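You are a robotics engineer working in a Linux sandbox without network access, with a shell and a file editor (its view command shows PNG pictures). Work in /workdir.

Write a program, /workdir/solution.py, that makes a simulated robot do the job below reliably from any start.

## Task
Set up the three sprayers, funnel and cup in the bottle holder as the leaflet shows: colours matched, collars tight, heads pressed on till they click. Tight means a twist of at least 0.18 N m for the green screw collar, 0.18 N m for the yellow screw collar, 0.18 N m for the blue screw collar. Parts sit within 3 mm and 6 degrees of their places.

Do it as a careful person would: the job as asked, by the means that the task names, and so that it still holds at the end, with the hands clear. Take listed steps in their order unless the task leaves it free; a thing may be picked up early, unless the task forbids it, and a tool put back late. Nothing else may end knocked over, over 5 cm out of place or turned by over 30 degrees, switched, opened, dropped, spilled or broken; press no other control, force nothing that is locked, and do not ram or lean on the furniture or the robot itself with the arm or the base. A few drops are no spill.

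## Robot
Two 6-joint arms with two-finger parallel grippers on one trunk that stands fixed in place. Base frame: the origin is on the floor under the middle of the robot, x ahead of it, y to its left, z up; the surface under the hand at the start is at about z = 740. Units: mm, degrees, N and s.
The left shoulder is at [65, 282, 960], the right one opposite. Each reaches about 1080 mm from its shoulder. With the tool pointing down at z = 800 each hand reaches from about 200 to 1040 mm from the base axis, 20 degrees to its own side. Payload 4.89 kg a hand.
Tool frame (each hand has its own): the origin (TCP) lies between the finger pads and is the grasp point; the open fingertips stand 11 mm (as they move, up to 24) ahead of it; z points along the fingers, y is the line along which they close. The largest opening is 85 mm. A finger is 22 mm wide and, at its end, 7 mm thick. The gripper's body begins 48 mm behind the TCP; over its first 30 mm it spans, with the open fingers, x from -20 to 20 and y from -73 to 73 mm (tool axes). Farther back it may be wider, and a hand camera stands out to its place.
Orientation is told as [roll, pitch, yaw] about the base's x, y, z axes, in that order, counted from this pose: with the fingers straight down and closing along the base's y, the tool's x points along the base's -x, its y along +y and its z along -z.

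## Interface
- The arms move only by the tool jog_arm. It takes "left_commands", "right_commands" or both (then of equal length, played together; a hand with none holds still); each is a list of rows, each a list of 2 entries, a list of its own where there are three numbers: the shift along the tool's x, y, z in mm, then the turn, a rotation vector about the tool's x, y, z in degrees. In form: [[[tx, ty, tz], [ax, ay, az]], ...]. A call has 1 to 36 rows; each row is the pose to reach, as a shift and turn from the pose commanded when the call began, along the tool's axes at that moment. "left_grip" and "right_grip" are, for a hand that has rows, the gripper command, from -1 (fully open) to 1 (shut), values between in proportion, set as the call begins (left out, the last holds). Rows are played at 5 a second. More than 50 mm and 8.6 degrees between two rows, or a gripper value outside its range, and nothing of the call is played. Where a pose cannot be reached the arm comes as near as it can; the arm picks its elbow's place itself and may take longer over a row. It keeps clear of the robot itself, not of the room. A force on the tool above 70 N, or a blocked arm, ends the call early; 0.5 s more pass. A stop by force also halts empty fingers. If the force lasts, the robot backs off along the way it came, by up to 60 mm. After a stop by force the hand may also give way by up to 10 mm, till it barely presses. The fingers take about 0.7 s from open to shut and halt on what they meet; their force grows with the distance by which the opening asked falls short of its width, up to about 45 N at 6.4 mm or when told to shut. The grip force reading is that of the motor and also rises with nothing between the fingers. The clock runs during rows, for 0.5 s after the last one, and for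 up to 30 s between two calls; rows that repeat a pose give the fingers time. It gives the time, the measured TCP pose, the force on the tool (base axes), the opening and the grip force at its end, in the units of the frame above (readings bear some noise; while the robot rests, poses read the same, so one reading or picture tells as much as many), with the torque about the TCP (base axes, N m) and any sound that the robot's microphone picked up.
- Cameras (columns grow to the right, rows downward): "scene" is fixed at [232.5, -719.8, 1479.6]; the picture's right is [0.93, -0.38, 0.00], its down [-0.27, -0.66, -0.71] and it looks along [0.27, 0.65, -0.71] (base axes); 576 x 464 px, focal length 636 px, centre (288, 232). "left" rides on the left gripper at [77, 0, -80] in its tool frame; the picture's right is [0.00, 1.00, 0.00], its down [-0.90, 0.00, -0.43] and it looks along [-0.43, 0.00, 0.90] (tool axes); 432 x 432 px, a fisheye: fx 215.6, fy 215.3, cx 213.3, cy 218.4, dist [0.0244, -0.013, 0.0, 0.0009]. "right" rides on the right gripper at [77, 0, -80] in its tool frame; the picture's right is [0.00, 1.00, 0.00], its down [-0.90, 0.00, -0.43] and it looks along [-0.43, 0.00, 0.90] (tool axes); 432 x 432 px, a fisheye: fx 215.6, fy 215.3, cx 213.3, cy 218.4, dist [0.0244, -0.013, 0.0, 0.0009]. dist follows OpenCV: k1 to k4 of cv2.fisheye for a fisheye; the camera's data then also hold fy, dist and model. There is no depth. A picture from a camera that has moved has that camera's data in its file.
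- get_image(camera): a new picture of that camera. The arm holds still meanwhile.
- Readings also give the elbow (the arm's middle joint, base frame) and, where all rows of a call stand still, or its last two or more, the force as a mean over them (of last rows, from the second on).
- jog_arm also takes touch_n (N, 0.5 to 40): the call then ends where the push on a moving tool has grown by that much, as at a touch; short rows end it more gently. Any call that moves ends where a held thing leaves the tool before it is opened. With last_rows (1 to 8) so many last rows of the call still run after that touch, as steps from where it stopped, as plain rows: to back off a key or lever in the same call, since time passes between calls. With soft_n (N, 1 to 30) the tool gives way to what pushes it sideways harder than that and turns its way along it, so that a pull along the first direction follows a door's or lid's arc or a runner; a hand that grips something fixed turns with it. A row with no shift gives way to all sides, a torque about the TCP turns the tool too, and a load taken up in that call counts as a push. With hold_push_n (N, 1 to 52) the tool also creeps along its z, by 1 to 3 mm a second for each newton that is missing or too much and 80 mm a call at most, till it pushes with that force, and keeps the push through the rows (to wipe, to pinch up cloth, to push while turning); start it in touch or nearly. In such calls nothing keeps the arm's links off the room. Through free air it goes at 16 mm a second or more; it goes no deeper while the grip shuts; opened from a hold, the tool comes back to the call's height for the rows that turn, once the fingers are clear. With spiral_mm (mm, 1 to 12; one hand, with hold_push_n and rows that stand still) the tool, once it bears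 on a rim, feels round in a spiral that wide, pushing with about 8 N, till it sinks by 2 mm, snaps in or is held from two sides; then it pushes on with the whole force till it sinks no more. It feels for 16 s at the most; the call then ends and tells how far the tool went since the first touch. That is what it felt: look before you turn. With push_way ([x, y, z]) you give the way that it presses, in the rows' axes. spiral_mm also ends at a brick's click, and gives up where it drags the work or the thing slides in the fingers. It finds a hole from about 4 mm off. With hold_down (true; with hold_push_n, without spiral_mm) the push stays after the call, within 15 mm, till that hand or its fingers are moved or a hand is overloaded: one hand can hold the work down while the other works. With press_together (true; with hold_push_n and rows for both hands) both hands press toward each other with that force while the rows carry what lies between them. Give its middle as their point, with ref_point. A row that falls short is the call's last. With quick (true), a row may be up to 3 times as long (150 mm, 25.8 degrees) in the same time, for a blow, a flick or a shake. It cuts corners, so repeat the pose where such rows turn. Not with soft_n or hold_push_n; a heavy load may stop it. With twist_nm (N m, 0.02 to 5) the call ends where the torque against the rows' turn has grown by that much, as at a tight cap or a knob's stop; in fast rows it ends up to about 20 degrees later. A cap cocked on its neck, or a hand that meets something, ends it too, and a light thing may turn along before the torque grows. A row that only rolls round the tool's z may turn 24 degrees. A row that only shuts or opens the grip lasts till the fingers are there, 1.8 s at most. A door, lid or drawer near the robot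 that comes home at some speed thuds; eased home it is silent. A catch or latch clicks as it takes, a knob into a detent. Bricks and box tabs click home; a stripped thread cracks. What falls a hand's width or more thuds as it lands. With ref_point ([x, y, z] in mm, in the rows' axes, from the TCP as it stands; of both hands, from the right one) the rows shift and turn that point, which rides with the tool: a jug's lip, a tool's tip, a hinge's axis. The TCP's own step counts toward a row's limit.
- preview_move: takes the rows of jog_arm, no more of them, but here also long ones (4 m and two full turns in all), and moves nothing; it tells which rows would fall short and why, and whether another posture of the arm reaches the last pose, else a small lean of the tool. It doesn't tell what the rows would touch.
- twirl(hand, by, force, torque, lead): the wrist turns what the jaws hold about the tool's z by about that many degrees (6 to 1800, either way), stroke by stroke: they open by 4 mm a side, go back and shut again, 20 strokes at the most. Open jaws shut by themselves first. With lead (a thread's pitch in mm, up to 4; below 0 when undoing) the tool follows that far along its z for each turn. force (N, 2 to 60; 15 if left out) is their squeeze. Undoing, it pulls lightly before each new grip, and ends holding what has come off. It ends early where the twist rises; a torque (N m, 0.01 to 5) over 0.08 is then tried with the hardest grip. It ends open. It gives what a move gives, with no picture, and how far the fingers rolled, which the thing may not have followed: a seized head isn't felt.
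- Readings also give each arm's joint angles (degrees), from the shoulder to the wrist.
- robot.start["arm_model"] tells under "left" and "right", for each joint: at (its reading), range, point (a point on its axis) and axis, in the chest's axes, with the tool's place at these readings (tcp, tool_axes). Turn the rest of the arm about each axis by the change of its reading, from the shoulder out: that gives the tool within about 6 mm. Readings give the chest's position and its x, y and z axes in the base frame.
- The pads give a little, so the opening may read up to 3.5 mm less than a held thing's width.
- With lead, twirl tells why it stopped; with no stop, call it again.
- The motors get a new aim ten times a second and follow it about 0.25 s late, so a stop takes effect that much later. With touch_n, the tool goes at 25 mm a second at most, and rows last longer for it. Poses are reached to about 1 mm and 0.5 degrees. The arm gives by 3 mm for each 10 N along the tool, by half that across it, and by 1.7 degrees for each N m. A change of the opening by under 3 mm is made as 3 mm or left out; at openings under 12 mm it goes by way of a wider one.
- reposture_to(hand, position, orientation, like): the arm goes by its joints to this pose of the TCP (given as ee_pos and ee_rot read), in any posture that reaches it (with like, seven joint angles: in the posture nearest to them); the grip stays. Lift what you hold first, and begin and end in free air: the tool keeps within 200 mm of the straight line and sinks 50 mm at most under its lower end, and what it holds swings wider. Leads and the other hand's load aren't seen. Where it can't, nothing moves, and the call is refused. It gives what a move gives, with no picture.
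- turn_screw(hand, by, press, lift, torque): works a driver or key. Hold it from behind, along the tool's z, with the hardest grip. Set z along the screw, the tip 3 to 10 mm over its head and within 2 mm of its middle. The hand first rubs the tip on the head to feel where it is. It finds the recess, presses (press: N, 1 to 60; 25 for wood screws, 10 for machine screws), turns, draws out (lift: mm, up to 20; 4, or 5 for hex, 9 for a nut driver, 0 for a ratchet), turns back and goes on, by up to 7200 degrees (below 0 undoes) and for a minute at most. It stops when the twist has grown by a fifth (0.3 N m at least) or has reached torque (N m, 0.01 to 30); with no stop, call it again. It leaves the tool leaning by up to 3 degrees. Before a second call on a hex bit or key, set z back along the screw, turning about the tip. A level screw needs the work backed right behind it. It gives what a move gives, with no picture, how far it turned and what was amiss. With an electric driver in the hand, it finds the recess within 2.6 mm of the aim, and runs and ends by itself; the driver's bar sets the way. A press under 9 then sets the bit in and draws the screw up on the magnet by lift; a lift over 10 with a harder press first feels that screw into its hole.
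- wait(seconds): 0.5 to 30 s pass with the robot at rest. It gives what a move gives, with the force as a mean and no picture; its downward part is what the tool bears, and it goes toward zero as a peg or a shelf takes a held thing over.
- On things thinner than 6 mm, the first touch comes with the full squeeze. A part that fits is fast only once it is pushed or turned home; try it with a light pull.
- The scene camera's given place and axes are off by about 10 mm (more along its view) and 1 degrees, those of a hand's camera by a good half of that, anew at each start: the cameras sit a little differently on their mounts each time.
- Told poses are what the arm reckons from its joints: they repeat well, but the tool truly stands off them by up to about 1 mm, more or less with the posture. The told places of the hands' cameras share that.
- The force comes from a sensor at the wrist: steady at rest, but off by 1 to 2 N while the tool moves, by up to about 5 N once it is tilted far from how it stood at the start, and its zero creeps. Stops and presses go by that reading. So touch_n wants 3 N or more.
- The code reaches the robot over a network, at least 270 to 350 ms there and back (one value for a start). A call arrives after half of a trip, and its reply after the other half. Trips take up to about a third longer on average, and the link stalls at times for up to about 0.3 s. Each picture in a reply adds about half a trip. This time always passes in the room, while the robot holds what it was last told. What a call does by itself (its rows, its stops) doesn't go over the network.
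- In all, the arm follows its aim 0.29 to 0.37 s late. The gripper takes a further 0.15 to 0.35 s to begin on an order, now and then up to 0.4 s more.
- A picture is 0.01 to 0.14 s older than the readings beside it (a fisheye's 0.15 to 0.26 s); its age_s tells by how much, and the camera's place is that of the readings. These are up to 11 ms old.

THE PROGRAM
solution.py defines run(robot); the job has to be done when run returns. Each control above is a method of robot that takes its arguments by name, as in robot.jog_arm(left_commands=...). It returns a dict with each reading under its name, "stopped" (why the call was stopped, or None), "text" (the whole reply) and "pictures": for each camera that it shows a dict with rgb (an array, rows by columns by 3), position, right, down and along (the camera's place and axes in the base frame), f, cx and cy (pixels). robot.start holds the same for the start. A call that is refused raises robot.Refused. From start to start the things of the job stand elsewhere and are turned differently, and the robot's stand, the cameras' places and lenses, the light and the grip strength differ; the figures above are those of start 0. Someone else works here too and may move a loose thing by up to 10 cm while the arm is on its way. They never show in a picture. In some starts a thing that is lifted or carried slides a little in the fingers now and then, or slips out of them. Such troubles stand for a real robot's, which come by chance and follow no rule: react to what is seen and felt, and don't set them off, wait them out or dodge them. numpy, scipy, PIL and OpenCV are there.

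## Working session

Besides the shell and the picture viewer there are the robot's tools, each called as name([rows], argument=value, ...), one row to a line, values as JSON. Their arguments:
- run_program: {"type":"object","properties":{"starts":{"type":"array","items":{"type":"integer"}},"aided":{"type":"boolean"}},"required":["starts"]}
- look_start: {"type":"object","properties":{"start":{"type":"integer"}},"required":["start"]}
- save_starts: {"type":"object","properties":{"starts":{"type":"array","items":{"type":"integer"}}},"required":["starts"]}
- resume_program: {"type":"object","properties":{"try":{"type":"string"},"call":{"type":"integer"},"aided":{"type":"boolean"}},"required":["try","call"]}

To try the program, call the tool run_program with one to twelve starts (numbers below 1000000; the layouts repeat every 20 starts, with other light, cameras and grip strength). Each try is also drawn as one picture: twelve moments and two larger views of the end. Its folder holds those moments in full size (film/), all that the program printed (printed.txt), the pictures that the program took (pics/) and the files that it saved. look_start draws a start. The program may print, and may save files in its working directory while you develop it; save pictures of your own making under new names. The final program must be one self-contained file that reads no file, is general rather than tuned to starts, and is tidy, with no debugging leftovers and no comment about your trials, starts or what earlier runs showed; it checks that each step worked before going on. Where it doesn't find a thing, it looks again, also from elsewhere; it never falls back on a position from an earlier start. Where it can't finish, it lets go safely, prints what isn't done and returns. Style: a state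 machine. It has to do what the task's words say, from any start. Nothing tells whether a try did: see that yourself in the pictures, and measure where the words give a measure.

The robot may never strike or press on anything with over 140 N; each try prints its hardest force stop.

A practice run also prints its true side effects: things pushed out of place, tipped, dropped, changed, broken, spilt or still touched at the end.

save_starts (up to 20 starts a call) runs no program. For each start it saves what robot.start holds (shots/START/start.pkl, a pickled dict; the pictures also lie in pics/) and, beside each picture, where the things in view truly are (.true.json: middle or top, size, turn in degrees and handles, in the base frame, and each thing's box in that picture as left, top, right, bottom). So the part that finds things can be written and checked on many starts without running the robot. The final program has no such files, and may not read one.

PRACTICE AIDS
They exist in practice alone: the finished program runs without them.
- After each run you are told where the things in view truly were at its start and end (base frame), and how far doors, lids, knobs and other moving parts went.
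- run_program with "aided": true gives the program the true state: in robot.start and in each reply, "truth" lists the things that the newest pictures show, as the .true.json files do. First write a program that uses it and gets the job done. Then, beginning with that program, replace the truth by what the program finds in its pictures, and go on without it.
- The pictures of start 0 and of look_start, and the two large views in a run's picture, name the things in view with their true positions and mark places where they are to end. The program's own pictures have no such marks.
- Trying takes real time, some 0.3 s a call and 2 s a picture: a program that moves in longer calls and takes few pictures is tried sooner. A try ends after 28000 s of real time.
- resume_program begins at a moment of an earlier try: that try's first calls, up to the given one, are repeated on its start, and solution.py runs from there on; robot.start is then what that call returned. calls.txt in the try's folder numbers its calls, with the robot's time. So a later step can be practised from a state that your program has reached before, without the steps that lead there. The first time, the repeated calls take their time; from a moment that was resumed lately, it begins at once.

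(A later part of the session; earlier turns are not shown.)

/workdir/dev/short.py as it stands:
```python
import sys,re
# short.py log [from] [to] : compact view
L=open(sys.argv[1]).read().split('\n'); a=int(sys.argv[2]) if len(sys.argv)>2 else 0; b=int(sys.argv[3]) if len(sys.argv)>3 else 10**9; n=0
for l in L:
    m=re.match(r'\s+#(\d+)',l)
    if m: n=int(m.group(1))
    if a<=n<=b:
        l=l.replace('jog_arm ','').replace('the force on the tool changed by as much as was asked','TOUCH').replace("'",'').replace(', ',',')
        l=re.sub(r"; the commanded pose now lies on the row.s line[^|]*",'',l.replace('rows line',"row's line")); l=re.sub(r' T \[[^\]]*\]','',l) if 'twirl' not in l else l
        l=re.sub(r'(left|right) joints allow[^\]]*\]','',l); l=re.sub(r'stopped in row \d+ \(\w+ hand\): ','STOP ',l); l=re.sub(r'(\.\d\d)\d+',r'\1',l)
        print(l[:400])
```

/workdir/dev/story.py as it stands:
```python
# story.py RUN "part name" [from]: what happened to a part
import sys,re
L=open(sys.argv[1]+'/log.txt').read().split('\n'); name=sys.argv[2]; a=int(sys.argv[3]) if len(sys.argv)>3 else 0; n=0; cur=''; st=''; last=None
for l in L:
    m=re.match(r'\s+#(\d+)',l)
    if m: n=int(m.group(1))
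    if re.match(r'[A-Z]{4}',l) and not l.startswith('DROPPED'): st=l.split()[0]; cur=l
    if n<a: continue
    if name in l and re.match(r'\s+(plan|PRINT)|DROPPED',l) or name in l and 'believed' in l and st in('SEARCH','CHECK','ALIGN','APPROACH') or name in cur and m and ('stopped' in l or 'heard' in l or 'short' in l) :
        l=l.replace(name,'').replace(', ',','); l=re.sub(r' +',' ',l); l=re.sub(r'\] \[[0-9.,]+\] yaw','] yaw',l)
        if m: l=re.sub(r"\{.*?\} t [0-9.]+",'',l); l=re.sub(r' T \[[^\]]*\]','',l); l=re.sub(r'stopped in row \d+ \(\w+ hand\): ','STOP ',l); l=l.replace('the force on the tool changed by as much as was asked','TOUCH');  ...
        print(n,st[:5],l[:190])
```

run_program(starts=[3,4,7,8,10,11,12,14,16,17], aided=true)

```text
start 3: the program ran to its end; ended at 1133 s after 382 calls; force stops 0; side effects: none; picture: runs/024_start3/film.png
truly, at the start (base frame, mm): green bottle middle [766.0, 58.0, 800.0], turned -78.0 degrees; green neck ring middle [515.0, 97.0, 745.0], turned -97.0 degrees; dip tube middle [681.0, 304.0, 811.0], turned -86.0 degrees; yellow bottle middle [886.0, 324.0, 800.0], turned -9.0 degrees; yellow neck ring middle [392.0, 152.0, 745.0], turned 24.0 degrees; dip tube middle [738.0, 308.0, 811.0], turned -86.0 degrees; blue bottle middle [764.0, 208.0, 800.0], turned -32.0 degrees; blue neck ring middle [591.0, 166.0, 745.0], turned -94.0 degrees; dip tube middle [795.0, 312.0, 811.0], turned -86.0 degrees; dosing cup middle [391.0, -274.0, 768.0], turned -44.0 degrees; small red funnel middle [594.0, 290.0, 771.0], turned -50.0 degrees; green screw collar middle [477.0, -59.0, 757.0], turned -131.0 degrees; green spray head middle [681.0, -229.0, 796.0], turned -96.0 degrees; yellow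 screw collar middle [436.0, -120.0, 757.0], turned 80.0 degrees; yellow spray head middle [532.0, -213.0, 796.0], turned -96.0 degrees; blue screw collar middle [479.0, 166.0, 757.0], turned -87.0 degrees
truly, at the end (base frame, mm): green bottle middle [680.0, 89.0, 806.0], turned -90.0 degrees; green neck ring middle [680.0, 89.0, 849.0], turned -130.0 degrees; yellow bottle middle [680.0, 1.0, 806.0], turned 0.0 degrees; yellow neck ring middle [679.0, 1.0, 849.0], turned 11.0 degrees; blue bottle middle [680.0, -90.0, 806.0], turned 2.0 degrees; blue neck ring middle [680.0, -90.0, 849.0], turned -137.0 degrees; dip tube middle [680.0, -90.0, 816.0], turned -119.0 degrees; dosing cup middle [613.0, 46.0, 774.0], turned -14.0 degrees; small red funnel middle [613.0, -45.0, 782.0], turned -80.0 degrees; green screw collar middle [680.0, 89.0, 874.0], turned -137.0 degrees; green spray head middle [680.0, 79.0, 897.0], turned -90.0 degrees; yellow screw collar middle [680.0, 1.0, 874.0], turned 54.0 degrees; yellow spray head middle [680.0, -10.0, 897.0], turned -90.0 degrees; blue screw collar middle [680.0, -90.0, 874.0], turned -132.0 degrees; blue spray head middle [680.0, -101.0, 897.0], turned -90.0 degrees; vacuum motor unit middle [580.0, -450.0, 808.0], turned -90.0 degrees
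The yellow bottle is not in the fingers.
The green neck ring is not in the fingers.
The blue spray head has slid in the fingers.
The sprayer set is complete.

start 4: the program ran to its end; ended at 1075 s after 357 calls; force stops 0; side effects: none; picture: runs/024_start4/film.png
truly, at the start (base frame, mm): green bottle middle [765.0, 187.0, 800.0], turned 117.0 degrees; green neck ring middle [419.0, 327.0, 745.0], turned 59.0 degrees; dip tube middle [658.0, 350.0, 811.0], turned -90.0 degrees; yellow bottle middle [880.0, 354.0, 800.0], turned 97.0 degrees; yellow neck ring middle [480.0, 171.0, 745.0], turned 161.0 degrees; dip tube middle [715.0, 350.0, 811.0], turned -90.0 degrees; blue bottle middle [341.0, 180.0, 800.0], turned 79.0 degrees; blue neck ring middle [509.0, -89.0, 745.0], turned 19.0 degrees; dip tube middle [772.0, 350.0, 811.0], turned -90.0 degrees; dosing cup middle [519.0, 104.0, 768.0], turned -155.0 degrees; small red funnel middle [568.0, 370.0, 771.0], turned -37.0 degrees; green screw collar middle [515.0, 29.0, 757.0], turned -81.0 degrees; green spray head middle [661.0, -177.0, 796.0], turned -84.0 degrees; yellow screw collar middle [407.0, 18.0, 757.0], turned 158.0 degrees; yellow spray head middle [511.0, -192.0, 796.0], turned -84.0 degrees; blue screw collar middle [434.0, 93.0, 757.0], turned -148.0 degrees
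truly, at the end (base frame, mm): green bottle middle [680.0, 139.0, 806.0], turned 90.0 degrees; green neck ring middle [680.0, 139.0, 849.0], turned 45.0 degrees; yellow bottle middle [681.0, 49.0, 806.0], turned 90.0 degrees; yellow neck ring middle [680.0, 49.0, 849.0], turned 161.0 degrees; blue bottle middle [680.0, -40.0, 806.0], turned 91.0 degrees; blue neck ring middle [680.0, -40.0, 849.0], turned -9.0 degrees; dosing cup middle [613.0, 95.0, 774.0], turned -154.0 degrees; small red funnel middle [613.0, 5.0, 782.0], turned -82.0 degrees; green screw collar middle [680.0, 139.0, 874.0], turned -82.0 degrees; green spray head middle [680.0, 129.0, 897.0], turned -90.0 degrees; yellow screw collar middle [681.0, 49.0, 874.0], turned 154.0 degrees; yellow spray head middle [681.0, 39.0, 897.0], turned -90.0 degrees; blue screw collar middle [680.0, -40.0, 874.0], turned -160.0 degrees; blue spray head middle [680.0, -51.0, 897.0], turned -90.0 degrees; vacuum motor unit middle [580.0, -400.0, 808.0], turned -90.0 degrees; new filter middle [500.0, -510.0, 770.0], turned -90.0 degrees
The blue bottle has slid in the fingers.
The yellow spray head is not in the fingers.
The sprayer set is complete.

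start 7: the program ran to its end; ended at 2973 s after 671 calls; force stops 0; side effects: none; picture: runs/024_start7/film.png
truly, at the start (base frame, mm): green bottle middle [797.0, 185.0, 800.0], turned 4.0 degrees; green neck ring middle [615.0, 186.0, 745.0], turned -12.0 degrees; dip tube middle [816.0, 352.0, 811.0], turned -108.0 degrees; yellow bottle middle [683.0, 304.0, 800.0], turned 40.0 degrees; yellow neck ring middle [565.0, -116.0, 745.0], turned 140.0 degrees; dip tube middle [870.0, 334.0, 811.0], turned -108.0 degrees; blue bottle middle [795.0, 45.0, 800.0], turned 113.0 degrees; blue neck ring middle [416.0, -118.0, 745.0], turned 119.0 degrees; dip tube middle [925.0, 317.0, 811.0], turned -108.0 degrees; dosing cup middle [467.0, -207.0, 768.0], turned -98.0 degrees; small red funnel middle [539.0, 186.0, 771.0], turned -80.0 degrees; green screw collar middle [612.0, -25.0, 757.0], turned 140.0 degrees; green spray head middle [820.0, -168.0, 796.0], turned -78.0 degrees; yellow screw collar middle [422.0, 179.0, 757.0], turned -34.0 degrees; yellow spray head middle [673.0, -200.0, 796.0], turned -78.0 degrees; blue screw collar middle [550.0, -193.0, 757.0], turned -11.0 degrees
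truly, at the end (base frame, mm): green bottle middle [793.0, 263.0, 762.0], turned -56.0 degrees; green neck ring middle [848.0, 305.0, 754.0], turned -38.0 degrees; dip tube middle [730.0, 49.0, 816.0], turned -120.0 degrees; yellow bottle middle [730.0, 50.0, 806.0], turned 0.0 degrees; yellow neck ring middle [730.0, 50.0, 849.0], turned 155.0 degrees; dip tube middle [790.0, 113.0, 771.0], turned 158.0 degrees; blue bottle middle [731.0, -40.0, 806.0], turned 90.0 degrees; blue neck ring middle [730.0, -40.0, 849.0], turned 104.0 degrees; dip tube middle [731.0, -40.0, 816.0], turned -137.0 degrees; dosing cup middle [663.0, 94.0, 774.0], turned -82.0 degrees; small red funnel middle [663.0, 5.0, 782.0], turned -94.0 degrees; green screw collar middle [612.0, -25.0, 757.0], turned 140.0 degrees; green spray head middle [820.0, -168.0, 796.0], turned -78.0 degrees; yellow screw collar middle [422.0, 179.0, 757.0], turned -34.0 degrees; yellow spray head middle [673.0, -200.0, 796.0], turned -78.0 degrees; blue screw collar middle [550.0, -193.0, 757.0], turned -11.0 degrees
The yellow bottle has slid in the fingers.
The green dip tube is not in the fingers.
The green dip tube is no longer where it was.
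The green dip tube is not in the fingers.
Stopping: the green dip tube was not found
Not done: green dip tube, green screw collar, yellow screw collar, blue screw collar, green spray head, yellow spray head, blue spray head

start 8: the program ran to its end; ended at 1060 s after 348 calls; force stops 0; side effects: none; picture: runs/024_start8/film.png
truly, at the start (base frame, mm): green bottle middle [514.0, 181.0, 800.0], turned -85.0 degrees; green neck ring middle [812.0, 92.0, 745.0], turned -142.0 degrees; dip tube middle [702.0, 317.0, 811.0], turned -66.0 degrees; yellow bottle middle [787.0, 187.0, 800.0], turned 17.0 degrees; yellow neck ring middle [470.0, 350.0, 745.0], turned 173.0 degrees; dip tube middle [754.0, 341.0, 811.0], turned -66.0 degrees; blue bottle middle [615.0, 194.0, 800.0], turned -148.0 degrees; blue neck ring middle [551.0, 62.0, 745.0], turned 38.0 degrees; dip tube middle [806.0, 365.0, 811.0], turned -66.0 degrees; dosing cup middle [535.0, -311.0, 768.0], turned -3.0 degrees; small red funnel middle [442.0, 151.0, 771.0], turned 179.0 degrees; green screw collar middle [797.0, -108.0, 757.0], turned 26.0 degrees; green spray head middle [801.0, -220.0, 796.0], turned -94.0 degrees; yellow screw collar middle [501.0, -39.0, 757.0], turned -41.0 degrees; yellow spray head middle [652.0, -211.0, 796.0], turned -94.0 degrees; blue screw collar middle [490.0, -127.0, 757.0], turned -95.0 degrees
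truly, at the end (base frame, mm): green bottle middle [730.0, 140.0, 806.0], turned -90.0 degrees; green neck ring middle [730.0, 139.0, 849.0], turned -155.0 degrees; yellow bottle middle [730.0, 50.0, 806.0], turned 1.0 degrees; yellow neck ring middle [729.0, 50.0, 849.0], turned 145.0 degrees; blue bottle middle [730.0, -41.0, 806.0], turned -180.0 degrees; blue neck ring middle [729.0, -42.0, 849.0], turned 30.0 degrees; dosing cup middle [663.0, 94.0, 774.0], turned 27.0 degrees; small red funnel middle [663.0, 5.0, 782.0], turned 165.0 degrees; green screw collar middle [730.0, 140.0, 874.0], turned 7.0 degrees; green spray head middle [730.0, 129.0, 897.0], turned -90.0 degrees; yellow screw collar middle [730.0, 50.0, 874.0], turned -44.0 degrees; yellow spray head middle [730.0, 39.0, 897.0], turned -90.0 degrees; blue screw collar middle [730.0, -41.0, 874.0], turned -148.0 degrees; blue spray head middle [730.0, -51.0, 896.0], turned -90.0 degrees; new filter middle [550.0, -510.0, 770.0], turned -90.0 degrees; vacuum motor unit middle [630.0, -400.0, 808.0], turned -90.0 degrees
The sprayer set is complete.

start 10: the program ran to its end; ended at 1035 s after 347 calls; force stops 0; side effects: none; picture: runs/024_start10/film.png
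truly, at the start (base frame, mm): green bottle middle [461.0, 49.0, 800.0], turned 162.0 degrees; green neck ring middle [503.0, -64.0, 745.0], turned -102.0 degrees; dip tube middle [606.0, 279.0, 811.0], turned -77.0 degrees; yellow bottle middle [761.0, -25.0, 800.0], turned 21.0 degrees; yellow neck ring middle [387.0, 21.0, 745.0], turned 73.0 degrees; dip tube middle [661.0, 293.0, 811.0], turned -77.0 degrees; blue bottle middle [795.0, 276.0, 800.0], turned 162.0 degrees; blue neck ring middle [383.0, -93.0, 745.0], turned 148.0 degrees; dip tube middle [717.0, 306.0, 811.0], turned -77.0 degrees; dosing cup middle [399.0, -221.0, 768.0], turned 135.0 degrees; small red funnel middle [553.0, 176.0, 771.0], turned 65.0 degrees; green screw collar middle [755.0, -269.0, 757.0], turned 24.0 degrees; green spray head middle [662.0, -240.0, 796.0], turned -105.0 degrees; yellow screw collar middle [535.0, 105.0, 757.0], turned -29.0 degrees; yellow spray head middle [517.0, -202.0, 796.0], turned -105.0 degrees; blue screw collar middle [717.0, 157.0, 757.0], turned -164.0 degrees
truly, at the end (base frame, mm): green bottle middle [680.0, 90.0, 806.0], turned -179.0 degrees; green neck ring middle [680.0, 89.0, 849.0], turned -86.0 degrees; yellow bottle middle [680.0, 0.0, 806.0], turned 2.0 degrees; yellow neck ring middle [679.0, 0.0, 849.0], turned 75.0 degrees; blue bottle middle [679.0, -90.0, 806.0], turned -179.0 degrees; blue neck ring middle [680.0, -90.0, 849.0], turned 132.0 degrees; dip tube middle [680.0, 90.0, 816.0], turned -88.0 degrees; dosing cup middle [614.0, 44.0, 774.0], turned 151.0 degrees; small red funnel middle [613.0, -45.0, 782.0], turned 47.0 degrees; green screw collar middle [680.0, 90.0, 874.0], turned 41.0 degrees; green spray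 head middle [680.0, 79.0, 897.0], turned -90.0 degrees; yellow screw collar middle [680.0, 0.0, 874.0], turned -63.0 degrees; yellow spray head middle [680.0, -11.0, 897.0], turned -90.0 degrees; blue screw collar middle [679.0, -90.0, 874.0], turned -133.0 degrees; blue spray head middle [679.0, -100.0, 897.0], turned -90.0 degrees; vacuum motor unit middle [580.0, -450.0, 808.0], turned -90.0 degrees
The green screw collar is no longer where it was.
The sprayer set is complete.

start 11: the program ran to its end; ended at 1042 s after 343 calls; force stops 0; side effects: none; picture: runs/024_start11/film.png
truly, at the start (base frame, mm): green bottle middle [759.0, -33.0, 800.0], turned -90.0 degrees; green neck ring middle [502.0, 326.0, 745.0], turned -20.0 degrees; dip tube middle [661.0, 289.0, 811.0], turned -72.0 degrees; yellow bottle middle [387.0, 191.0, 800.0], turned -155.0 degrees; yellow neck ring middle [493.0, 155.0, 745.0], turned -84.0 degrees; dip tube middle [716.0, 306.0, 811.0], turned -72.0 degrees; blue bottle middle [414.0, 278.0, 800.0], turned -140.0 degrees; blue neck ring middle [761.0, 198.0, 745.0], turned 98.0 degrees; dip tube middle [770.0, 323.0, 811.0], turned -72.0 degrees; dosing cup middle [557.0, -325.0, 768.0], turned 136.0 degrees; small red funnel middle [427.0, -83.0, 771.0], turned -159.0 degrees; green screw collar middle [479.0, -284.0, 757.0], turned 155.0 degrees; green spray head middle [773.0, -194.0, 796.0], turned -88.0 degrees; yellow screw collar middle [318.0, -106.0, 757.0], turned -5.0 degrees; yellow spray head middle [623.0, -200.0, 796.0], turned -88.0 degrees; blue screw collar middle [737.0, 56.0, 757.0], turned 130.0 degrees
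truly, at the end (base frame, mm): green bottle middle [679.0, 90.0, 806.0], turned -90.0 degrees; green neck ring middle [679.0, 91.0, 849.0], turned -34.0 degrees; dip tube middle [680.0, -90.0, 816.0], turned -105.0 degrees; yellow bottle middle [680.0, 0.0, 806.0], turned -179.0 degrees; yellow neck ring middle [680.0, -1.0, 849.0], turned -98.0 degrees; dip tube middle [680.0, -1.0, 816.0], turned -104.0 degrees; blue bottle middle [679.0, -91.0, 806.0], turned -180.0 degrees; blue neck ring middle [679.0, -90.0, 849.0], turned 68.0 degrees; dip tube middle [680.0, 91.0, 816.0], turned -90.0 degrees; dosing cup middle [613.0, 45.0, 774.0], turned -113.0 degrees; small red funnel middle [613.0, -45.0, 782.0], turned -160.0 degrees; green screw collar middle [679.0, 90.0, 874.0], turned 164.0 degrees; green spray head middle [679.0, 80.0, 897.0], turned -90.0 degrees; yellow screw collar middle [680.0, 0.0, 874.0], turned -24.0 degrees; yellow spray head middle [680.0, -11.0, 897.0], turned -90.0 degrees; blue screw collar middle [679.0, -91.0, 874.0], turned 126.0 degrees
The cup is no longer where it was.
The sprayer set is complete.

start 12: the program ran to its end; ended at 1057 s after 349 calls; force stops 0; side effects: none; picture: runs/024_start12/film.png
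truly, at the start (base frame, mm): green bottle middle [729.0, 174.0, 800.0], turned -175.0 degrees; green neck ring middle [813.0, 2.0, 745.0], turned -96.0 degrees; dip tube middle [719.0, 261.0, 811.0], turned -82.0 degrees; yellow bottle middle [798.0, 118.0, 800.0], turned -96.0 degrees; yellow neck ring middle [375.0, 78.0, 745.0], turned 67.0 degrees; dip tube middle [776.0, 269.0, 811.0], turned -82.0 degrees; blue bottle middle [538.0, 291.0, 800.0], turned 77.0 degrees; blue neck ring middle [529.0, 97.0, 745.0], turned -39.0 degrees; dip tube middle [832.0, 277.0, 811.0], turned -82.0 degrees; dosing cup middle [573.0, -1.0, 768.0], turned 58.0 degrees; small red funnel middle [721.0, -46.0, 777.0], turned 81.0 degrees; green screw collar middle [828.0, -164.0, 757.0], turned -14.0 degrees; green spray head middle [824.0, -273.0, 796.0], turned -86.0 degrees; yellow screw collar middle [568.0, -265.0, 757.0], turned 47.0 degrees; yellow spray head middle [674.0, -283.0, 796.0], turned -86.0 degrees; blue screw collar middle [812.0, -88.0, 757.0], turned 60.0 degrees
truly, at the end (base frame, mm): green bottle middle [730.0, 40.0, 806.0], turned -89.0 degrees; green neck ring middle [730.0, 39.0, 849.0], turned -110.0 degrees; dip tube middle [730.0, -50.0, 816.0], turned -103.0 degrees; yellow bottle middle [730.0, -50.0, 806.0], turned -89.0 degrees; yellow neck ring middle [730.0, -51.0, 849.0], turned 38.0 degrees; dip tube middle [730.0, 39.0, 816.0], turned -93.0 degrees; blue bottle middle [730.0, -140.0, 806.0], turned 91.0 degrees; blue neck ring middle [730.0, -140.0, 849.0], turned -54.0 degrees; dip tube middle [730.0, -140.0, 816.0], turned -122.0 degrees; dosing cup middle [664.0, -5.0, 774.0], turned 58.0 degrees; small red funnel middle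 [663.0, -95.0, 782.0], turned 81.0 degrees; green screw collar middle [730.0, 40.0, 874.0], turned -46.0 degrees; green spray head middle [730.0, 29.0, 897.0], turned -90.0 degrees; yellow screw collar middle [730.0, -50.0, 874.0], turned 47.0 degrees; yellow spray head middle [730.0, -61.0, 897.0], turned -90.0 degrees; blue screw collar middle [730.0, -140.0, 874.0], turned -86.0 degrees
The blue bottle has slid in the fingers.
The green dip tube is not in the fingers.
The sprayer set is complete.

start 14: the program ran to its end; ended at 1221 s after 391 calls; force stops 0; side effects: none; picture: runs/024_start14/film.png
truly, at the start (base frame, mm): green bottle middle [765.0, 16.0, 800.0], turned 15.0 degrees; green neck ring middle [356.0, -166.0, 745.0], turned 125.0 degrees; dip tube middle [766.0, 165.0, 811.0], turned -82.0 degrees; yellow bottle middle [893.0, 273.0, 800.0], turned -67.0 degrees; yellow neck ring middle [340.0, -5.0, 745.0], turned 73.0 degrees; dip tube middle [823.0, 172.0, 811.0], turned -82.0 degrees; blue bottle middle [443.0, -10.0, 800.0], turned 154.0 degrees; blue neck ring middle [531.0, -265.0, 745.0], turned -50.0 degrees; dip tube middle [879.0, 180.0, 811.0], turned -82.0 degrees; dosing cup middle [490.0, -341.0, 768.0], turned -173.0 degrees; small red funnel middle [437.0, -113.0, 771.0], turned 15.0 degrees; green screw collar middle [739.0, -186.0, 757.0], turned -47.0 degrees; green spray head middle [763.0, -321.0, 796.0], turned -90.0 degrees; yellow screw collar middle [526.0, -180.0, 757.0], turned -168.0 degrees; yellow spray head middle [613.0, -322.0, 796.0], turned -90.0 degrees; blue screw collar middle [354.0, -298.0, 757.0], turned -67.0 degrees
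truly, at the end (base frame, mm): green bottle middle [680.0, -11.0, 806.0], turned 0.0 degrees; green neck ring middle [681.0, -11.0, 849.0], turned 140.0 degrees; dip tube middle [679.0, -100.0, 816.0], turned -105.0 degrees; yellow bottle middle [680.0, -100.0, 806.0], turned 0.0 degrees; yellow neck ring middle [679.0, -101.0, 849.0], turned 44.0 degrees; dip tube middle [680.0, -190.0, 816.0], turned -120.0 degrees; blue bottle middle [681.0, -190.0, 806.0], turned 91.0 degrees; blue neck ring middle [681.0, -191.0, 849.0], turned -31.0 degrees; dip tube middle [680.0, -10.0, 816.0], turned -104.0 degrees; dosing cup middle [614.0, -55.0, 774.0], turned -158.0 degrees; small red funnel middle [613.0, -145.0, 782.0], turned 0.0 degrees; green screw collar middle [680.0, -11.0, 874.0], turned -28.0 degrees; green spray head middle [681.0, -21.0, 897.0], turned -90.0 degrees; yellow screw collar middle [680.0, -100.0, 874.0], turned 180.0 degrees; yellow spray head middle [680.0, -111.0, 897.0], turned -90.0 degrees; blue screw collar middle [681.0, -190.0, 874.0], turned -66.0 degrees
The cup is no longer where it was.
The sprayer set is complete.

start 16: the program ran to its end; ended at 1153 s after 373 calls; force stops 0; side effects: none; picture: runs/024_start16/film.png
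truly, at the start (base frame, mm): green bottle middle [797.0, -48.0, 800.0], turned -110.0 degrees; green neck ring middle [596.0, 17.0, 745.0], turned 85.0 degrees; dip tube middle [738.0, 375.0, 811.0], turned -111.0 degrees; yellow bottle middle [796.0, 127.0, 800.0], turned 98.0 degrees; yellow neck ring middle [620.0, 371.0, 745.0], turned 150.0 degrees; dip tube middle [791.0, 355.0, 811.0], turned -111.0 degrees; blue bottle middle [601.0, 89.0, 800.0], turned -27.0 degrees; blue neck ring middle [543.0, 226.0, 745.0], turned -82.0 degrees; dip tube middle [844.0, 334.0, 811.0], turned -111.0 degrees; dosing cup middle [534.0, -201.0, 768.0], turned 61.0 degrees; small red funnel middle [411.0, 49.0, 771.0], turned -6.0 degrees; green screw collar middle [660.0, 237.0, 757.0], turned 68.0 degrees; green spray head middle [753.0, -168.0, 796.0], turned -85.0 degrees; yellow screw collar middle [468.0, 160.0, 757.0], turned -108.0 degrees; yellow spray head middle [604.0, -181.0, 796.0], turned -85.0 degrees; blue screw collar middle [561.0, -68.0, 757.0], turned -123.0 degrees
truly, at the end (base frame, mm): green bottle middle [730.0, 140.0, 806.0], turned -88.0 degrees; green neck ring middle [729.0, 140.0, 849.0], turned 86.0 degrees; yellow bottle middle [729.0, 50.0, 806.0], turned 90.0 degrees; yellow neck ring middle [729.0, 50.0, 849.0], turned 120.0 degrees; blue bottle middle [731.0, -40.0, 806.0], turned -90.0 degrees; blue neck ring middle [731.0, -40.0, 849.0], turned -50.0 degrees; dosing cup middle [664.0, 96.0, 774.0], turned 76.0 degrees; small red funnel middle [663.0, 5.0, 782.0], turned -6.0 degrees; green screw collar middle [730.0, 140.0, 874.0], turned 33.0 degrees; green spray head middle [730.0, 130.0, 897.0], turned -90.0 degrees;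 yellow screw collar middle [729.0, 50.0, 874.0], turned -122.0 degrees; yellow spray head middle [729.0, 39.0, 897.0], turned -91.0 degrees; blue screw collar middle [731.0, -40.0, 874.0], turned -143.0 degrees; blue spray head middle [731.0, -51.0, 897.0], turned -90.0 degrees; new filter middle [550.0, -510.0, 770.0], turned -90.0 degrees; vacuum motor unit middle [630.0, -400.0, 808.0], turned -90.0 degrees
The green bottle has slid in the fingers.
The green bottle has slid in the fingers.
The sprayer set is complete.

start 17: the program ran to its end; ended at 1041 s after 351 calls; force stops 0; side effects: none; picture: runs/024_start17/film.png
truly, at the start (base frame, mm): green bottle middle [628.0, 136.0, 800.0], turned -11.0 degrees; green neck ring middle [536.0, 44.0, 745.0], turned 131.0 degrees; dip tube middle [807.0, 293.0, 811.0], turned -100.0 degrees; yellow bottle middle [719.0, 209.0, 800.0], turned -104.0 degrees; yellow neck ring middle [821.0, 201.0, 745.0], turned 178.0 degrees; dip tube middle [863.0, 283.0, 811.0], turned -100.0 degrees; blue bottle middle [508.0, 244.0, 800.0], turned -2.0 degrees; blue neck ring middle [707.0, 288.0, 745.0], turned 176.0 degrees; dip tube middle [919.0, 273.0, 811.0], turned -100.0 degrees; dosing cup middle [530.0, -271.0, 768.0], turned 88.0 degrees; small red funnel middle [541.0, 165.0, 771.0], turned 136.0 degrees; green screw collar middle [842.0, -74.0, 757.0], turned -78.0 degrees; green spray head middle [821.0, -231.0, 796.0], turned -94.0 degrees; yellow screw collar middle [645.0, -14.0, 757.0], turned 82.0 degrees; yellow spray head middle [672.0, -221.0, 796.0], turned -94.0 degrees; blue screw collar middle [558.0, -68.0, 757.0], turned 48.0 degrees
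truly, at the end (base frame, mm): green bottle middle [780.0, 90.0, 806.0], turned 0.0 degrees; green neck ring middle [780.0, 89.0, 849.0], turned 146.0 degrees; yellow bottle middle [780.0, 0.0, 806.0], turned -90.0 degrees; yellow neck ring middle [780.0, 0.0, 849.0], turned 118.0 degrees; dip tube middle [780.0, 1.0, 816.0], turned -120.0 degrees; blue bottle middle [781.0, -90.0, 806.0], turned -90.0 degrees; blue neck ring middle [780.0, -91.0, 849.0], turned 147.0 degrees; dosing cup middle [713.0, 45.0, 774.0], turned 118.0 degrees; small red funnel middle [713.0, -45.0, 782.0], turned 122.0 degrees; green screw collar middle [780.0, 90.0, 874.0], turned -51.0 degrees; green spray head middle [780.0, 79.0, 897.0], turned -90.0 degrees; yellow screw collar middle [780.0, 0.0, 874.0], turned 62.0 degrees; yellow spray head middle [780.0, -10.0, 897.0], turned -90.0 degrees; blue screw collar middle [781.0, -90.0, 874.0], turned 32.0 degrees; blue spray head middle [781.0, -101.0, 897.0], turned -90.0 degrees; vacuum motor unit middle [680.0, -450.0, 808.0], turned -90.0 degrees
The sprayer set is complete.
```

```bash
cd /workdir/dev; python story.py ../runs/024_start7 "green dip tube" | cut -c1-220 | head -40
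```

```text
181 CHOOS  plan 0.16 left pick [869.7 334.6 888.4] hold [ 0 0 118] 24 leans [0,0] place 0.0 [730.3 140.4 754.5] tilt 0
183 APPRO  believed [869.8 334.5 811.6] tilt 0 truth [870.0,334.0,811.0] yaw -108.0 tilt 0
190 ALIGN  believed [730.8 139.9 942.7] tilt 0 truth [731.0,140.0,942.0] yaw -120.0 tilt 0
192 INSER  #192 jog_arm left 17  [730.6,139.5,895.5] [0.0,-0.1,-14.9] F [-0.3,0.1,0.5] op 23.0 STOP TOUCH
193 INSER  #193 jog_arm left 3  [730.6,139.5,895.7] [0.0,0.0,-14.9] F [-0.3,0.0,0.4] op 23.0 STOP TOUCH
196 ALIGN  believed [728. 134.5 938.9] tilt 0 truth [726.0,135.0,936.0] yaw -117.0 tilt 2
198 INSER  #198 jog_arm left 17  [731.8,139.0,939.0] [0.0,-0.1,-14.9] F [-0.8,0.2,1.9] op 23.0 STOP TOUCH
199 INSER  #199 jog_arm left 14  [731.6,138.9,938.9] [-0.1,-0.1,-14.9] F [-0.6,0.2,2.2] op 23.0 STOP TOUCH
202 ALIGN  believed [729.7 134.4 939.1] tilt 0 truth [727.0,135.0,936.0] yaw -117.0 tilt 3
204 INSER  #204 jog_arm left 17  [729.0,138.9,939.4] [0.0,-0.1,-14.9] F [-0.8,1.0,2.9] op 23.0 STOP TOUCH
205 INSER  #205 jog_arm left 14  [728.5,138.4,939.0] [-0.1,-0.1,-14.9] F [-0.2,0.3,3.1] op 23.0 STOP TOUCH
208 ALIGN  believed [725.9 133.8 938.3] tilt 0 truth [723.0,134.0,935.0] yaw -117.0 tilt 3
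210 INSER  #210 jog_arm left 18  [730.8,141.5,938.6] [-0.1,-0.4,-14.9] F [-0.2,-0.3,2.5] op 23.0 STOP TOUCH
211 INSER  #211 jog_arm left 14  [730.2,142.1,938.4] [0.0,-0.5,-14.9] F [-0.3,0.1,2.9] op 23.0 STOP TOUCH
212 INSER  #212 jog_arm left 5  [733.5,138.3,929.7] [0.2,0.1,-14.9] F [-0.4,-0.3,3.6] op 23.0 the left tool went since the first touch: [2.7,-3.4,-8.5] | STOP it sank and bears again,or is held from t
214 ALIGN  believed [734. 138.7 940.9] tilt 0 truth [732.0,139.0,938.0] yaw -117.0 tilt 3
216 INSER  #216 jog_arm left 17  [730.6,138.4,939.2] [0.2,0.1,-14.9] F [-0.3,-0.2,2.0] op 23.0 STOP TOUCH
217 INSER  #217 jog_arm left 14  [730.8,138.2,939.0] [0.2,0.1,-14.9] F [-0.2,-0.5,3.1] op 23.0 STOP TOUCH
218 INSER  #218 jog_arm left 5  [734.0,135.3,929.5] [0.3,-0.3,-14.9] F [0.1,0.4,3.5] op 23.0 the left tool went since the first touch: [3.9,-3.1,-9.1] | STOP it sank and bears again,or is held from tw
220 CARRY  #220 jog_arm left 14  [869.8,334.5,1034.8] [0.0,0.0,-2.6] F [-0.7,-0.5,0.2] op 23.0 heard: thud
222 ALIGN  believed [870.4 334.5 938.7] tilt 0 truth [867.0,335.0,935.0] yaw -104.0 tilt 3
224 INSER  #224 jog_arm left 17  [869.9,333.9,891.8] [0.0,-0.1,-2.6] F [0.1,0.0,1.1] op 23.0 STOP TOUCH
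225 INSER  #225 jog_arm left 3  [870.0,334.1,891.7] [0.0,-0.2,-2.5] F [0.2,0.2,1.2] op 23.0 STOP TOUCH
229 ALIGN  believed [870.4 333.9 933.9] tilt 0 truth [870.0,334.0,931.0] yaw -104.0 tilt 0
231 INSER  #231 jog_arm left 17  [871.4,334.0,898.1] [-0.5,0.0,-2.1] F [-0.8,-0.6,1.5] op 23.0 STOP TOUCH
232 INSER  #232 jog_arm left 5  [871.2,334.3,898.0] [-0.1,-0.1,-2.1] F [-0.2,-0.5,1.7] op 23.0 STOP TOUCH
233 INSER  #233 jog_arm left 5  [870.1,333.5,891.0] [0.0,-0.5,-2.1] F [-0.4,-0.2,1.6] op 23.0 the left tool went since the first touch: [-0.9,-0.4,-6.7] | STOP it sank and bears again,or is held from 
236 CHECK  believed [870.5 333.8 811.6] tilt 0 truth [871.0,333.0,811.0] yaw -104.0 tilt 0
236 CHOOS  plan 0.16 left pick [870.5 333.8 888.4] hold [ 0 0 118] 24 leans [0,0] place 0.0 [730.3 140.4 754.5] tilt 0
238 APPRO  believed [870.2 333.7 811.6] tilt 0 truth [871.0,333.0,811.0] yaw -104.0 tilt 0
244 CARRY  #244 jog_arm left 3  [731.2,139.9,1019.3] [0.2,-0.2,-14.8] F [-0.5,-0.2,0.5] op 0.0 heard: thud | STOP the held thing left the tool
244 CARRY  PRINT The is not in the fingers.
263 SEARC  believed [671.6 256.1 747.9] tilt 86 truth [671.0,256.0,748.0] yaw -121.0 tilt 86
277 CHOOS  plan 14.15 left pick [615.1 265.8 772. ] hold [ 0 0 118] 24 leans [2,2] place 13.950462088605027 [417.3 9.6 743.4] tilt 86
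280 APPRO  believed [672.2 255.8 747.9] tilt 86 truth [671.0,256.0,748.0] yaw -121.0 tilt 86
289 ALIGN  believed [469.5 40.1 762.6] tilt 85 truth [470.0,41.0,763.0] yaw 101.0 tilt 86
290 INSER  #290 jog_arm left 6  [519.0,68.6,772.4] [-0.2,-1.5,-150.0] F [-0.3,-0.6,1.8] op 23.0 STOP TOUCH
293 CHECK  believed [470.3 40.5 748.1] tilt 86 MISSING truth [470.0,41.0,748.0] yaw 102.0 tilt 86
310 SEARC  believed [471.2 41.8 748. ] tilt 86 truth [470.0,41.0,748.0] yaw 102.0 tilt 86
310 CHOOS  plan 9.95 left pick [535.9 78.1 767.2] hold [ 0 0 118] 24 leans [32,54] place 0.0 [730.3 140.4 754.5] tilt 86
```

```bash
cd /workdir/dev; grep -n "green dip tube" ../runs/024_start7/log.txt | head -3; n=$(grep -n "not in the fingers" ../runs/024_start7/log.txt | head -1 | cut -d: -f1); sed -n "$((n-16)),$((n+3))p" ../runs/024_start7/log.txt | cut -c1-260
```

```text
311:   plan green dip tube 0.16 left pick [869.7 334.6 888.4] hold [  0   0 118] 24 leans [0, 0] place 0.0 [730.3 140.4 754.5] tilt 0
312:APPROACH green dip tube cpu 68
315:   believed green dip tube [869.8 334.5 811.6] tilt 0  truth [870.0, 334.0, 811.0] [750.0, 872.0] yaw -108.0 tilt 0
   believed green dip tube [870.5 333.8 811.6] tilt 0  truth [871.0, 333.0, 811.0] [750.0, 872.0] yaw -104.0 tilt 0
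CHOOSE green dip tube cpu 69
   plan green dip tube 0.16 left pick [870.5 333.8 888.4] hold [  0   0 118] 24 leans [0, 0] place 0.0 [730.3 140.4 754.5] tilt 0
APPROACH green dip tube cpu 69
   #237 jog_arm left 2 {'left_grip': 0.08558030480656509} t 708.4 [871.3, 333.9, 954.1] [0.1, 0.0, -2.6] F [-0.4, -0.1, -0.2] T [0.02, -0.04, 0.0] op 39.0 
   #238 picture 67 left
   believed green dip tube [870.2 333.7 811.6] tilt 0  truth [871.0, 333.0, 811.0] [750.0, 872.0] yaw -104.0 tilt 0
GRIP green dip tube cpu 70
   #239 jog_arm left 14 {'touch_n': 6} t 712.8 [871.0, 333.6, 888.5] [0.1, 0.1, -2.6] F [-0.2, 0.1, 0.4] T [-0.02, -0.01, 0.0] op 39.0 
   #240 jog_arm left 2 {'left_grip': 1.0} t 714.7 [871.0, 333.5, 888.6] [0.0, 0.0, -2.6] F [0.0, -0.4, 0.8] T [-0.04, 0.03, 0.0] op 23.0 
   #241 picture 68 left
   believed green dip tube [870.2 333.7 811.6] tilt 0  truth [871.0, 334.0, 811.0] [750.0, 872.0] yaw -104.0 tilt 0
CARRY green dip tube cpu 70
   #242 jog_arm left 3 {} t 717.0 [870.6, 333.7, 918.6] [0.1, 0.0, -2.6] F [-0.2, 0.1, -0.6] T [-0.01, -0.01, -0.01] op 23.0 
   #243 jog_arm left 16 {} t 721.3 [732.6, 140.8, 1039.6] [-0.3, 0.2, -14.8] F [0.6, 0.5, -0.3] T [-0.06, 0.1, -0.01] op 23.0 
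   #244 jog_arm left 3 {'touch_n': 12} t 723.2 [731.2, 139.9, 1019.3] [0.2, -0.2, -14.8] F [-0.5, -0.2, 0.5] T [0.03, -0.05, 0.0] op 0.0 heard: thud | stopped in row 3 (left hand): the held thing left the tool; the commanded pose is now the measured one
   PRINT The green dip tube is not in the fingers.
   #245 jog_arm left 2 {'left_grip': 0.08558030480656509} t 725.2 [731.3, 139.9, 1019.4] [0.2, -0.2, -14.8] F [-0.5, -0.3, 0.7] T [0.05, -0.05, 0.01] op 38.7 
   #246 jog_arm left 4 {} t 727.1 [731.6, 140.1, 1084.0] [0.2, -0.3, -14.8] F [-0.2, -0.3, -0.4] T [0.05, 0.0, -0.02] op 38.7 
CHOOSE green dip tube cpu 70
```

```bash
cd /workdir/dev; python short.py ../runs/024_start7/log.txt 157 222 | cut -c1-260 | grep -v "^[A-Z]*[A-Z] .*cpu" 
```

```text
   #157 left 15 {touch_n: 6} t 422.6 [564.8,-116.5,765.0] [0.1,0.2,-30.0] F [-0.1,-0.1,0.9] op 49.9 
   #158 left 2 {left_grip: 1.0} t 424.7 [564.7,-116.4,764.9] [0.1,0.2,-30.0] F [-0.2,-0.1,0.7] op 34.6 
   #159 picture 50 left
   believed yellow neck ring [ 564.9 -115.9  744.7] tilt 0  truth [565.0,-116.0,745.0] [740.0,750.0] yaw 140.0 tilt 0
   #160 left 3 {} t 427.0 [564.2,-116.0,794.9] [0.1,0.2,-30.0] F [-0.3,0.0,-0.1] op 34.6 
   #161 left 13 {} t 430.8 [730.4,50.2,926.4] [0.2,0.0,-15.2] F [0.0,-0.1,-0.3] op 34.6 
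   #162 left 3 {touch_n: 12} t 432.7 [730.5,49.8,906.2] [-0.2,0.0,-14.8] F [-0.5,-0.2,0.6] op 34.6 
   #163 picture 51 left
   believed yellow neck ring [730.6  49.8 886.4] tilt 0  truth [730.0,50.0,886.0] [881.0,892.0] yaw 155.0 tilt 0
   #164 left 12 {touch_n: 6} t 437.0 [729.4,49.3,868.7] [-0.1,-0.1,-14.8] F [-0.1,0.2,2.2] op 34.6 STOP TOUCH
   #165 left 2 {left_grip: -0.17} t 439.0 [729.7,49.3,868.0] [-0.1,-0.1,-14.8] F [-0.2,-0.1,0.3] op 50.6 
   #166 left 4 {} t 440.9 [730.0,49.2,932.8] [-0.2,0.3,-14.8] F [-0.1,-0.3,-0.8] op 50.6 
   #167 picture 52 left
   believed yellow neck ring [729.1  49.4 849. ] tilt 0  truth [729.0,49.0,849.0] [844.0,854.0] yaw 155.0 tilt 0
   plan yellow dip tube 0.08 left pick [815.5 351.8 888.2] hold [  0   0 118] 24 leans [0,0] place 0.0 [730.5  50.4 754.5] tilt 0
   #168 left 15 {left_grip: 0.08} t 446.3 [815.9,351.9,953.1] [-0.1,0.2,-2.7] F [0.4,0.1,0.2] op 39.7 
   #169 picture 53 left
   believed yellow dip tube [815.4 351.5 811.4] tilt 0  truth [816.0,352.0,811.0] [750.0,872.0] yaw -108.0 tilt 0
   #170 left 13 {touch_n: 6} t 450.6 [815.6,350.7,887.9] [0.0,0.2,-2.7] F [-0.3,0.3,0.5] op 39.7 
   #171 left 2 {left_grip: 1.0} t 452.6 [815.7,350.8,888.0] [0.0,0.2,-2.2] F [-0.4,0.2,0.9] op 23.0 
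   #172 picture 54 left
   believed yellow dip tube [815.4 351.5 811.4] tilt 0  truth [816.0,351.0,811.0] [750.0,872.0] yaw -107.0 tilt 0
   #173 left 3 {} t 454.9 [815.7,350.6,918.4] [0.0,0.2,-2.2] F [0.0,0.2,0.0] op 23.0 
   #174 left 19 {} t 460.0 [730.3,50.9,1037.5] [0.1,-0.1,-15.0] F [-0.1,-0.2,0.0] op 23.0 
   #175 left 2 {touch_n: 12} t 461.9 [730.3,50.3,1018.3] [0.1,-0.1,-15.1] F [0.0,-0.1,0.6] op 23.0 
   #176 picture 55 left
   believed yellow dip tube [730.8  50.4 942.2] tilt 0  truth [731.0,51.0,941.0] [880.0,1003.0] yaw -120.0 tilt 0
   #177 left 18 {touch_n: 6} t 467.3 [730.1,48.8,950.2] [0.1,0.4,-15.1] F [-0.3,0.1,-0.1] op 23.0 
   #178 left 17 {touch_n: 6} t 471.6 [729.9,48.8,892.7] [0.1,0.5,-15.1] F [-0.1,0.1,0.3] op 23.0 STOP TOUCH
   #179 left 2 {left_grip: 0.08} t 473.6 [729.9,48.9,893.1] [0.1,0.4,-15.1] F [-0.2,-0.3,0.4] op 39.0 
   #180 left 4 {} t 475.5 [729.3,48.9,957.5] [0.1,0.4,-15.1] F [-0.4,-0.2,0.1] op 39.0 
   #181 picture 56 left
   believed yellow dip tube [729.8  49.2 815.5] tilt 0  truth [730.0,49.0,816.0] [755.0,877.0] yaw -120.0 tilt 0
   plan green dip tube 0.16 left pick [869.7 334.6 888.4] hold [  0   0 118] 24 leans [0,0] place 0.0 [730.3 140.4 754.5] tilt 0
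   #182 left 15 {left_grip: 0.08} t 480.4 [868.6,335.8,953.0] [-0.2,0.0,-2.4] F [0.1,-0.3,-0.2] op 39.0 
   #183 picture 57 left
   believed green dip tube [869.8 334.5 811.6] tilt 0  truth [870.0,334.0,811.0] [750.0,872.0] yaw -108.0 tilt 0
   #184 left 14 {touch_n: 6} t 484.9 [869.8,334.1,888.8] [-0.2,0.0,-2.4] F [0.0,0.2,0.7] op 39.0 
   #185 left 2 {left_grip: 1.0} t 487.0 [869.7,334.1,888.8] [-0.2,-0.1,-2.4] F [-0.1,0.2,0.7] op 23.0 
   #186 picture 58 left
   believed green dip tube [869.8 334.5 811.6] tilt 0  truth [870.0,334.0,811.0] [750.0,872.0] yaw -108.0 tilt 0
   #187 left 3 {} t 489.3 [869.8,334.1,918.4] [-0.2,-0.1,-2.4] F [-0.6,0.1,-0.3] op 23.0 
   #188 left 16 {} t 493.8 [730.2,139.8,1038.6] [0.3,-0.1,-14.6] F [0.3,0.2,0.3] op 23.0 
   #189 left 2 {touch_n: 12} t 495.7 [730.3,140.0,1019.6] [-0.1,-0.1,-14.9] F [-0.1,0.1,0.3] op 23.0 
   #190 picture 59 left
   believed green dip tube [730.8 139.9 942.7] tilt 0  truth [731.0,140.0,942.0] [881.0,1003.0] yaw -120.0 tilt 0
   #191 left 18 {touch_n: 6} t 501.2 [730.6,139.2,950.6] [0.0,0.0,-14.9] F [-0.4,0.1,0.5] op 23.0 
   #192 left 17 {touch_n: 6} t 505.5 [730.6,139.5,895.5] [0.0,-0.1,-14.9] F [-0.3,0.1,0.5] op 23.0 STOP TOUCH
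   #193 left 3 {touch_n: 6} t 506.9 [730.6,139.5,895.7] [0.0,0.0,-14.9] F [-0.3,0.0,0.4] op 23.0 STOP TOUCH
   #194 left 5 {hold_push_n: 9,spiral_mm: 5} t 524.7 [728.5,134.3,896.1] [0.3,-0.4,-14.9] F [2.3,2.6,7.7] op 23.0 the left tool went since the first touch: [-2.4,-4.8,0.1]
   #195 left 13 {} t 528.4 [727.4,134.7,1015.8] [-0.1,0.0,-14.9] F [-0.1,0.1,-0.4] op 23.0 
   #196 picture 60 left
   believed green dip tube [728.  134.5 938.9] tilt 0  truth [726.0,135.0,936.0] [874.0,997.0] yaw -117.0 tilt 2
   #197 left 18 {touch_n: 6} t 533.9 [730.8,139.0,948.7] [0.0,0.0,-14.9] F [0.1,-0.1,0.1] op 23.0 
   #198 left 17 {touch_n: 6} t 535.9 [731.8,139.0,939.0] [0.0,-0.1,-14.9] F [-0.8,0.2,1.9] op 23.0 STOP TOUCH
   #199 left 14 {touch_n: 6} t 537.5 [731.6,138.9,938.9] [-0.1,-0.1,-14.9] F [-0.6,0.2,2.2] op 23.0 STOP TOUCH
   #200 left 5 {hold_push_n: 9,spiral_mm: 5} t 555.2 [729.4,134.4,938.1] [-0.1,-0.1,-14.9] F [-0.7,1.0,8.1] op 23.0 the left tool went since the first touch: [-2.3,-4.4,-0.6]
   #201 left 9 {} t 558.0 [729.1,134.5,1016.0] [0.0,0.0,-14.9] F [-0.2,0.2,-0.2] op 23.0 
   #202 picture 61 left
   believed green dip tube [729.7 134.4 939.1] tilt 0  truth [727.0,135.0,936.0] [874.0,997.0] yaw -117.0 tilt 3
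   #203 left 18 {touch_n: 6} t 563.4 [728.5,138.8,949.3] [0.0,0.0,-14.9] F [0.4,0.1,0.7] op 23.0 
   #204 left 17 {touch_n: 6} t 565.5 [729.0,138.9,939.4] [0.0,-0.1,-14.9] F [-0.8,1.0,2.9] op 23.0 STOP TOUCH
   #205 left 14 {touch_n: 6} t 567.1 [728.5,138.4,939.0] [-0.1,-0.1,-14.9] F [-0.2,0.3,3.1] op 23.0 STOP TOUCH
   #206 left 5 {hold_push_n: 9,spiral_mm: 5} t 584.8 [726.0,133.8,936.2] [0.0,-0.2,-14.9] F [1.6,1.1,9.1] op 23.0 the left tool went since the first touch: [-2.7,-4.7,-2.7]
   #207 left 9 {} t 587.7 [725.2,133.6,1015.0] [-0.1,-0.1,-14.9] F [-0.2,0.2,-0.5] op 23.0 
   #208 picture 62 left
   believed green dip tube [725.9 133.8 938.3] tilt 0  truth [723.0,134.0,935.0] [873.0,997.0] yaw -117.0 tilt 3
   #209 left 18 {touch_n: 6} t 593.1 [730.3,141.9,954.4] [0.0,0.0,-14.9] F [-0.5,0.3,0.7] op 23.0 
   #210 left 18 {touch_n: 6} t 595.6 [730.8,141.5,938.6] [-0.1,-0.4,-14.9] F [-0.2,-0.3,2.5] op 23.0 STOP TOUCH
   #211 left 14 {touch_n: 6} t 597.1 [730.2,142.1,938.4] [0.0,-0.5,-14.9] F [-0.3,0.1,2.9] op 23.0 STOP TOUCH
   #212 left 5 {hold_push_n: 9,spiral_mm: 5} t 614.6 [733.5,138.3,929.7] [0.2,0.1,-14.9] F [-0.4,-0.3,3.6] op 23.0 the left tool went since the first touch: [2.7,-3.4,-8.5] | STOP it sank and bears again,or is held from two sides; the commanded pose is now the
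   #213 left 9 {} t 617.4 [733.7,138.4,1017.8] [0.2,0.1,-14.9] F [-0.1,0.5,-0.5] op 23.0 
   #214 picture 63 left
   believed green dip tube [734.  138.7 940.9] tilt 0  truth [732.0,139.0,938.0] [876.0,999.0] yaw -117.0 tilt 3
   #215 left 18 {touch_n: 6} t 622.8 [730.3,138.8,950.0] [0.2,0.1,-14.9] F [0.0,0.5,0.4] op 23.0 
   #216 left 17 {touch_n: 6} t 624.9 [730.6,138.4,939.2] [0.2,0.1,-14.9] F [-0.3,-0.2,2.0] op 23.0 STOP TOUCH
   #217 left 14 {touch_n: 6} t 626.4 [730.8,138.2,939.0] [0.2,0.1,-14.9] F [-0.2,-0.5,3.1] op 23.0 STOP TOUCH
   #218 left 5 {hold_push_n: 9,spiral_mm: 5} t 644.9 [734.0,135.3,929.5] [0.3,-0.3,-14.9] F [0.1,0.4,3.5] op 23.0 the left tool went since the first touch: [3.9,-3.1,-9.1] | STOP it sank and bears again,or is held from two sides; the commanded pose is now the 
   #219 left 3 {} t 646.5 [733.8,135.3,957.9] [0.2,-0.3,-14.9] F [0.3,0.3,-0.4] op 23.0 
   #220 left 14 {} t 650.5 [869.8,334.5,1034.8] [0.0,0.0,-2.6] F [-0.7,-0.5,0.2] op 23.0 heard: thud
   #221 left 2 {touch_n: 12} t 652.4 [869.7,334.5,1015.6] [0.0,-0.1,-2.6] F [-0.4,0.2,0.6] op 23.0 
   #222 picture 64 left
   believed green dip tube [870.4 334.5 938.7] tilt 0  truth [867.0,335.0,935.0] [874.0,997.0] yaw -104.0 tilt 3
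```

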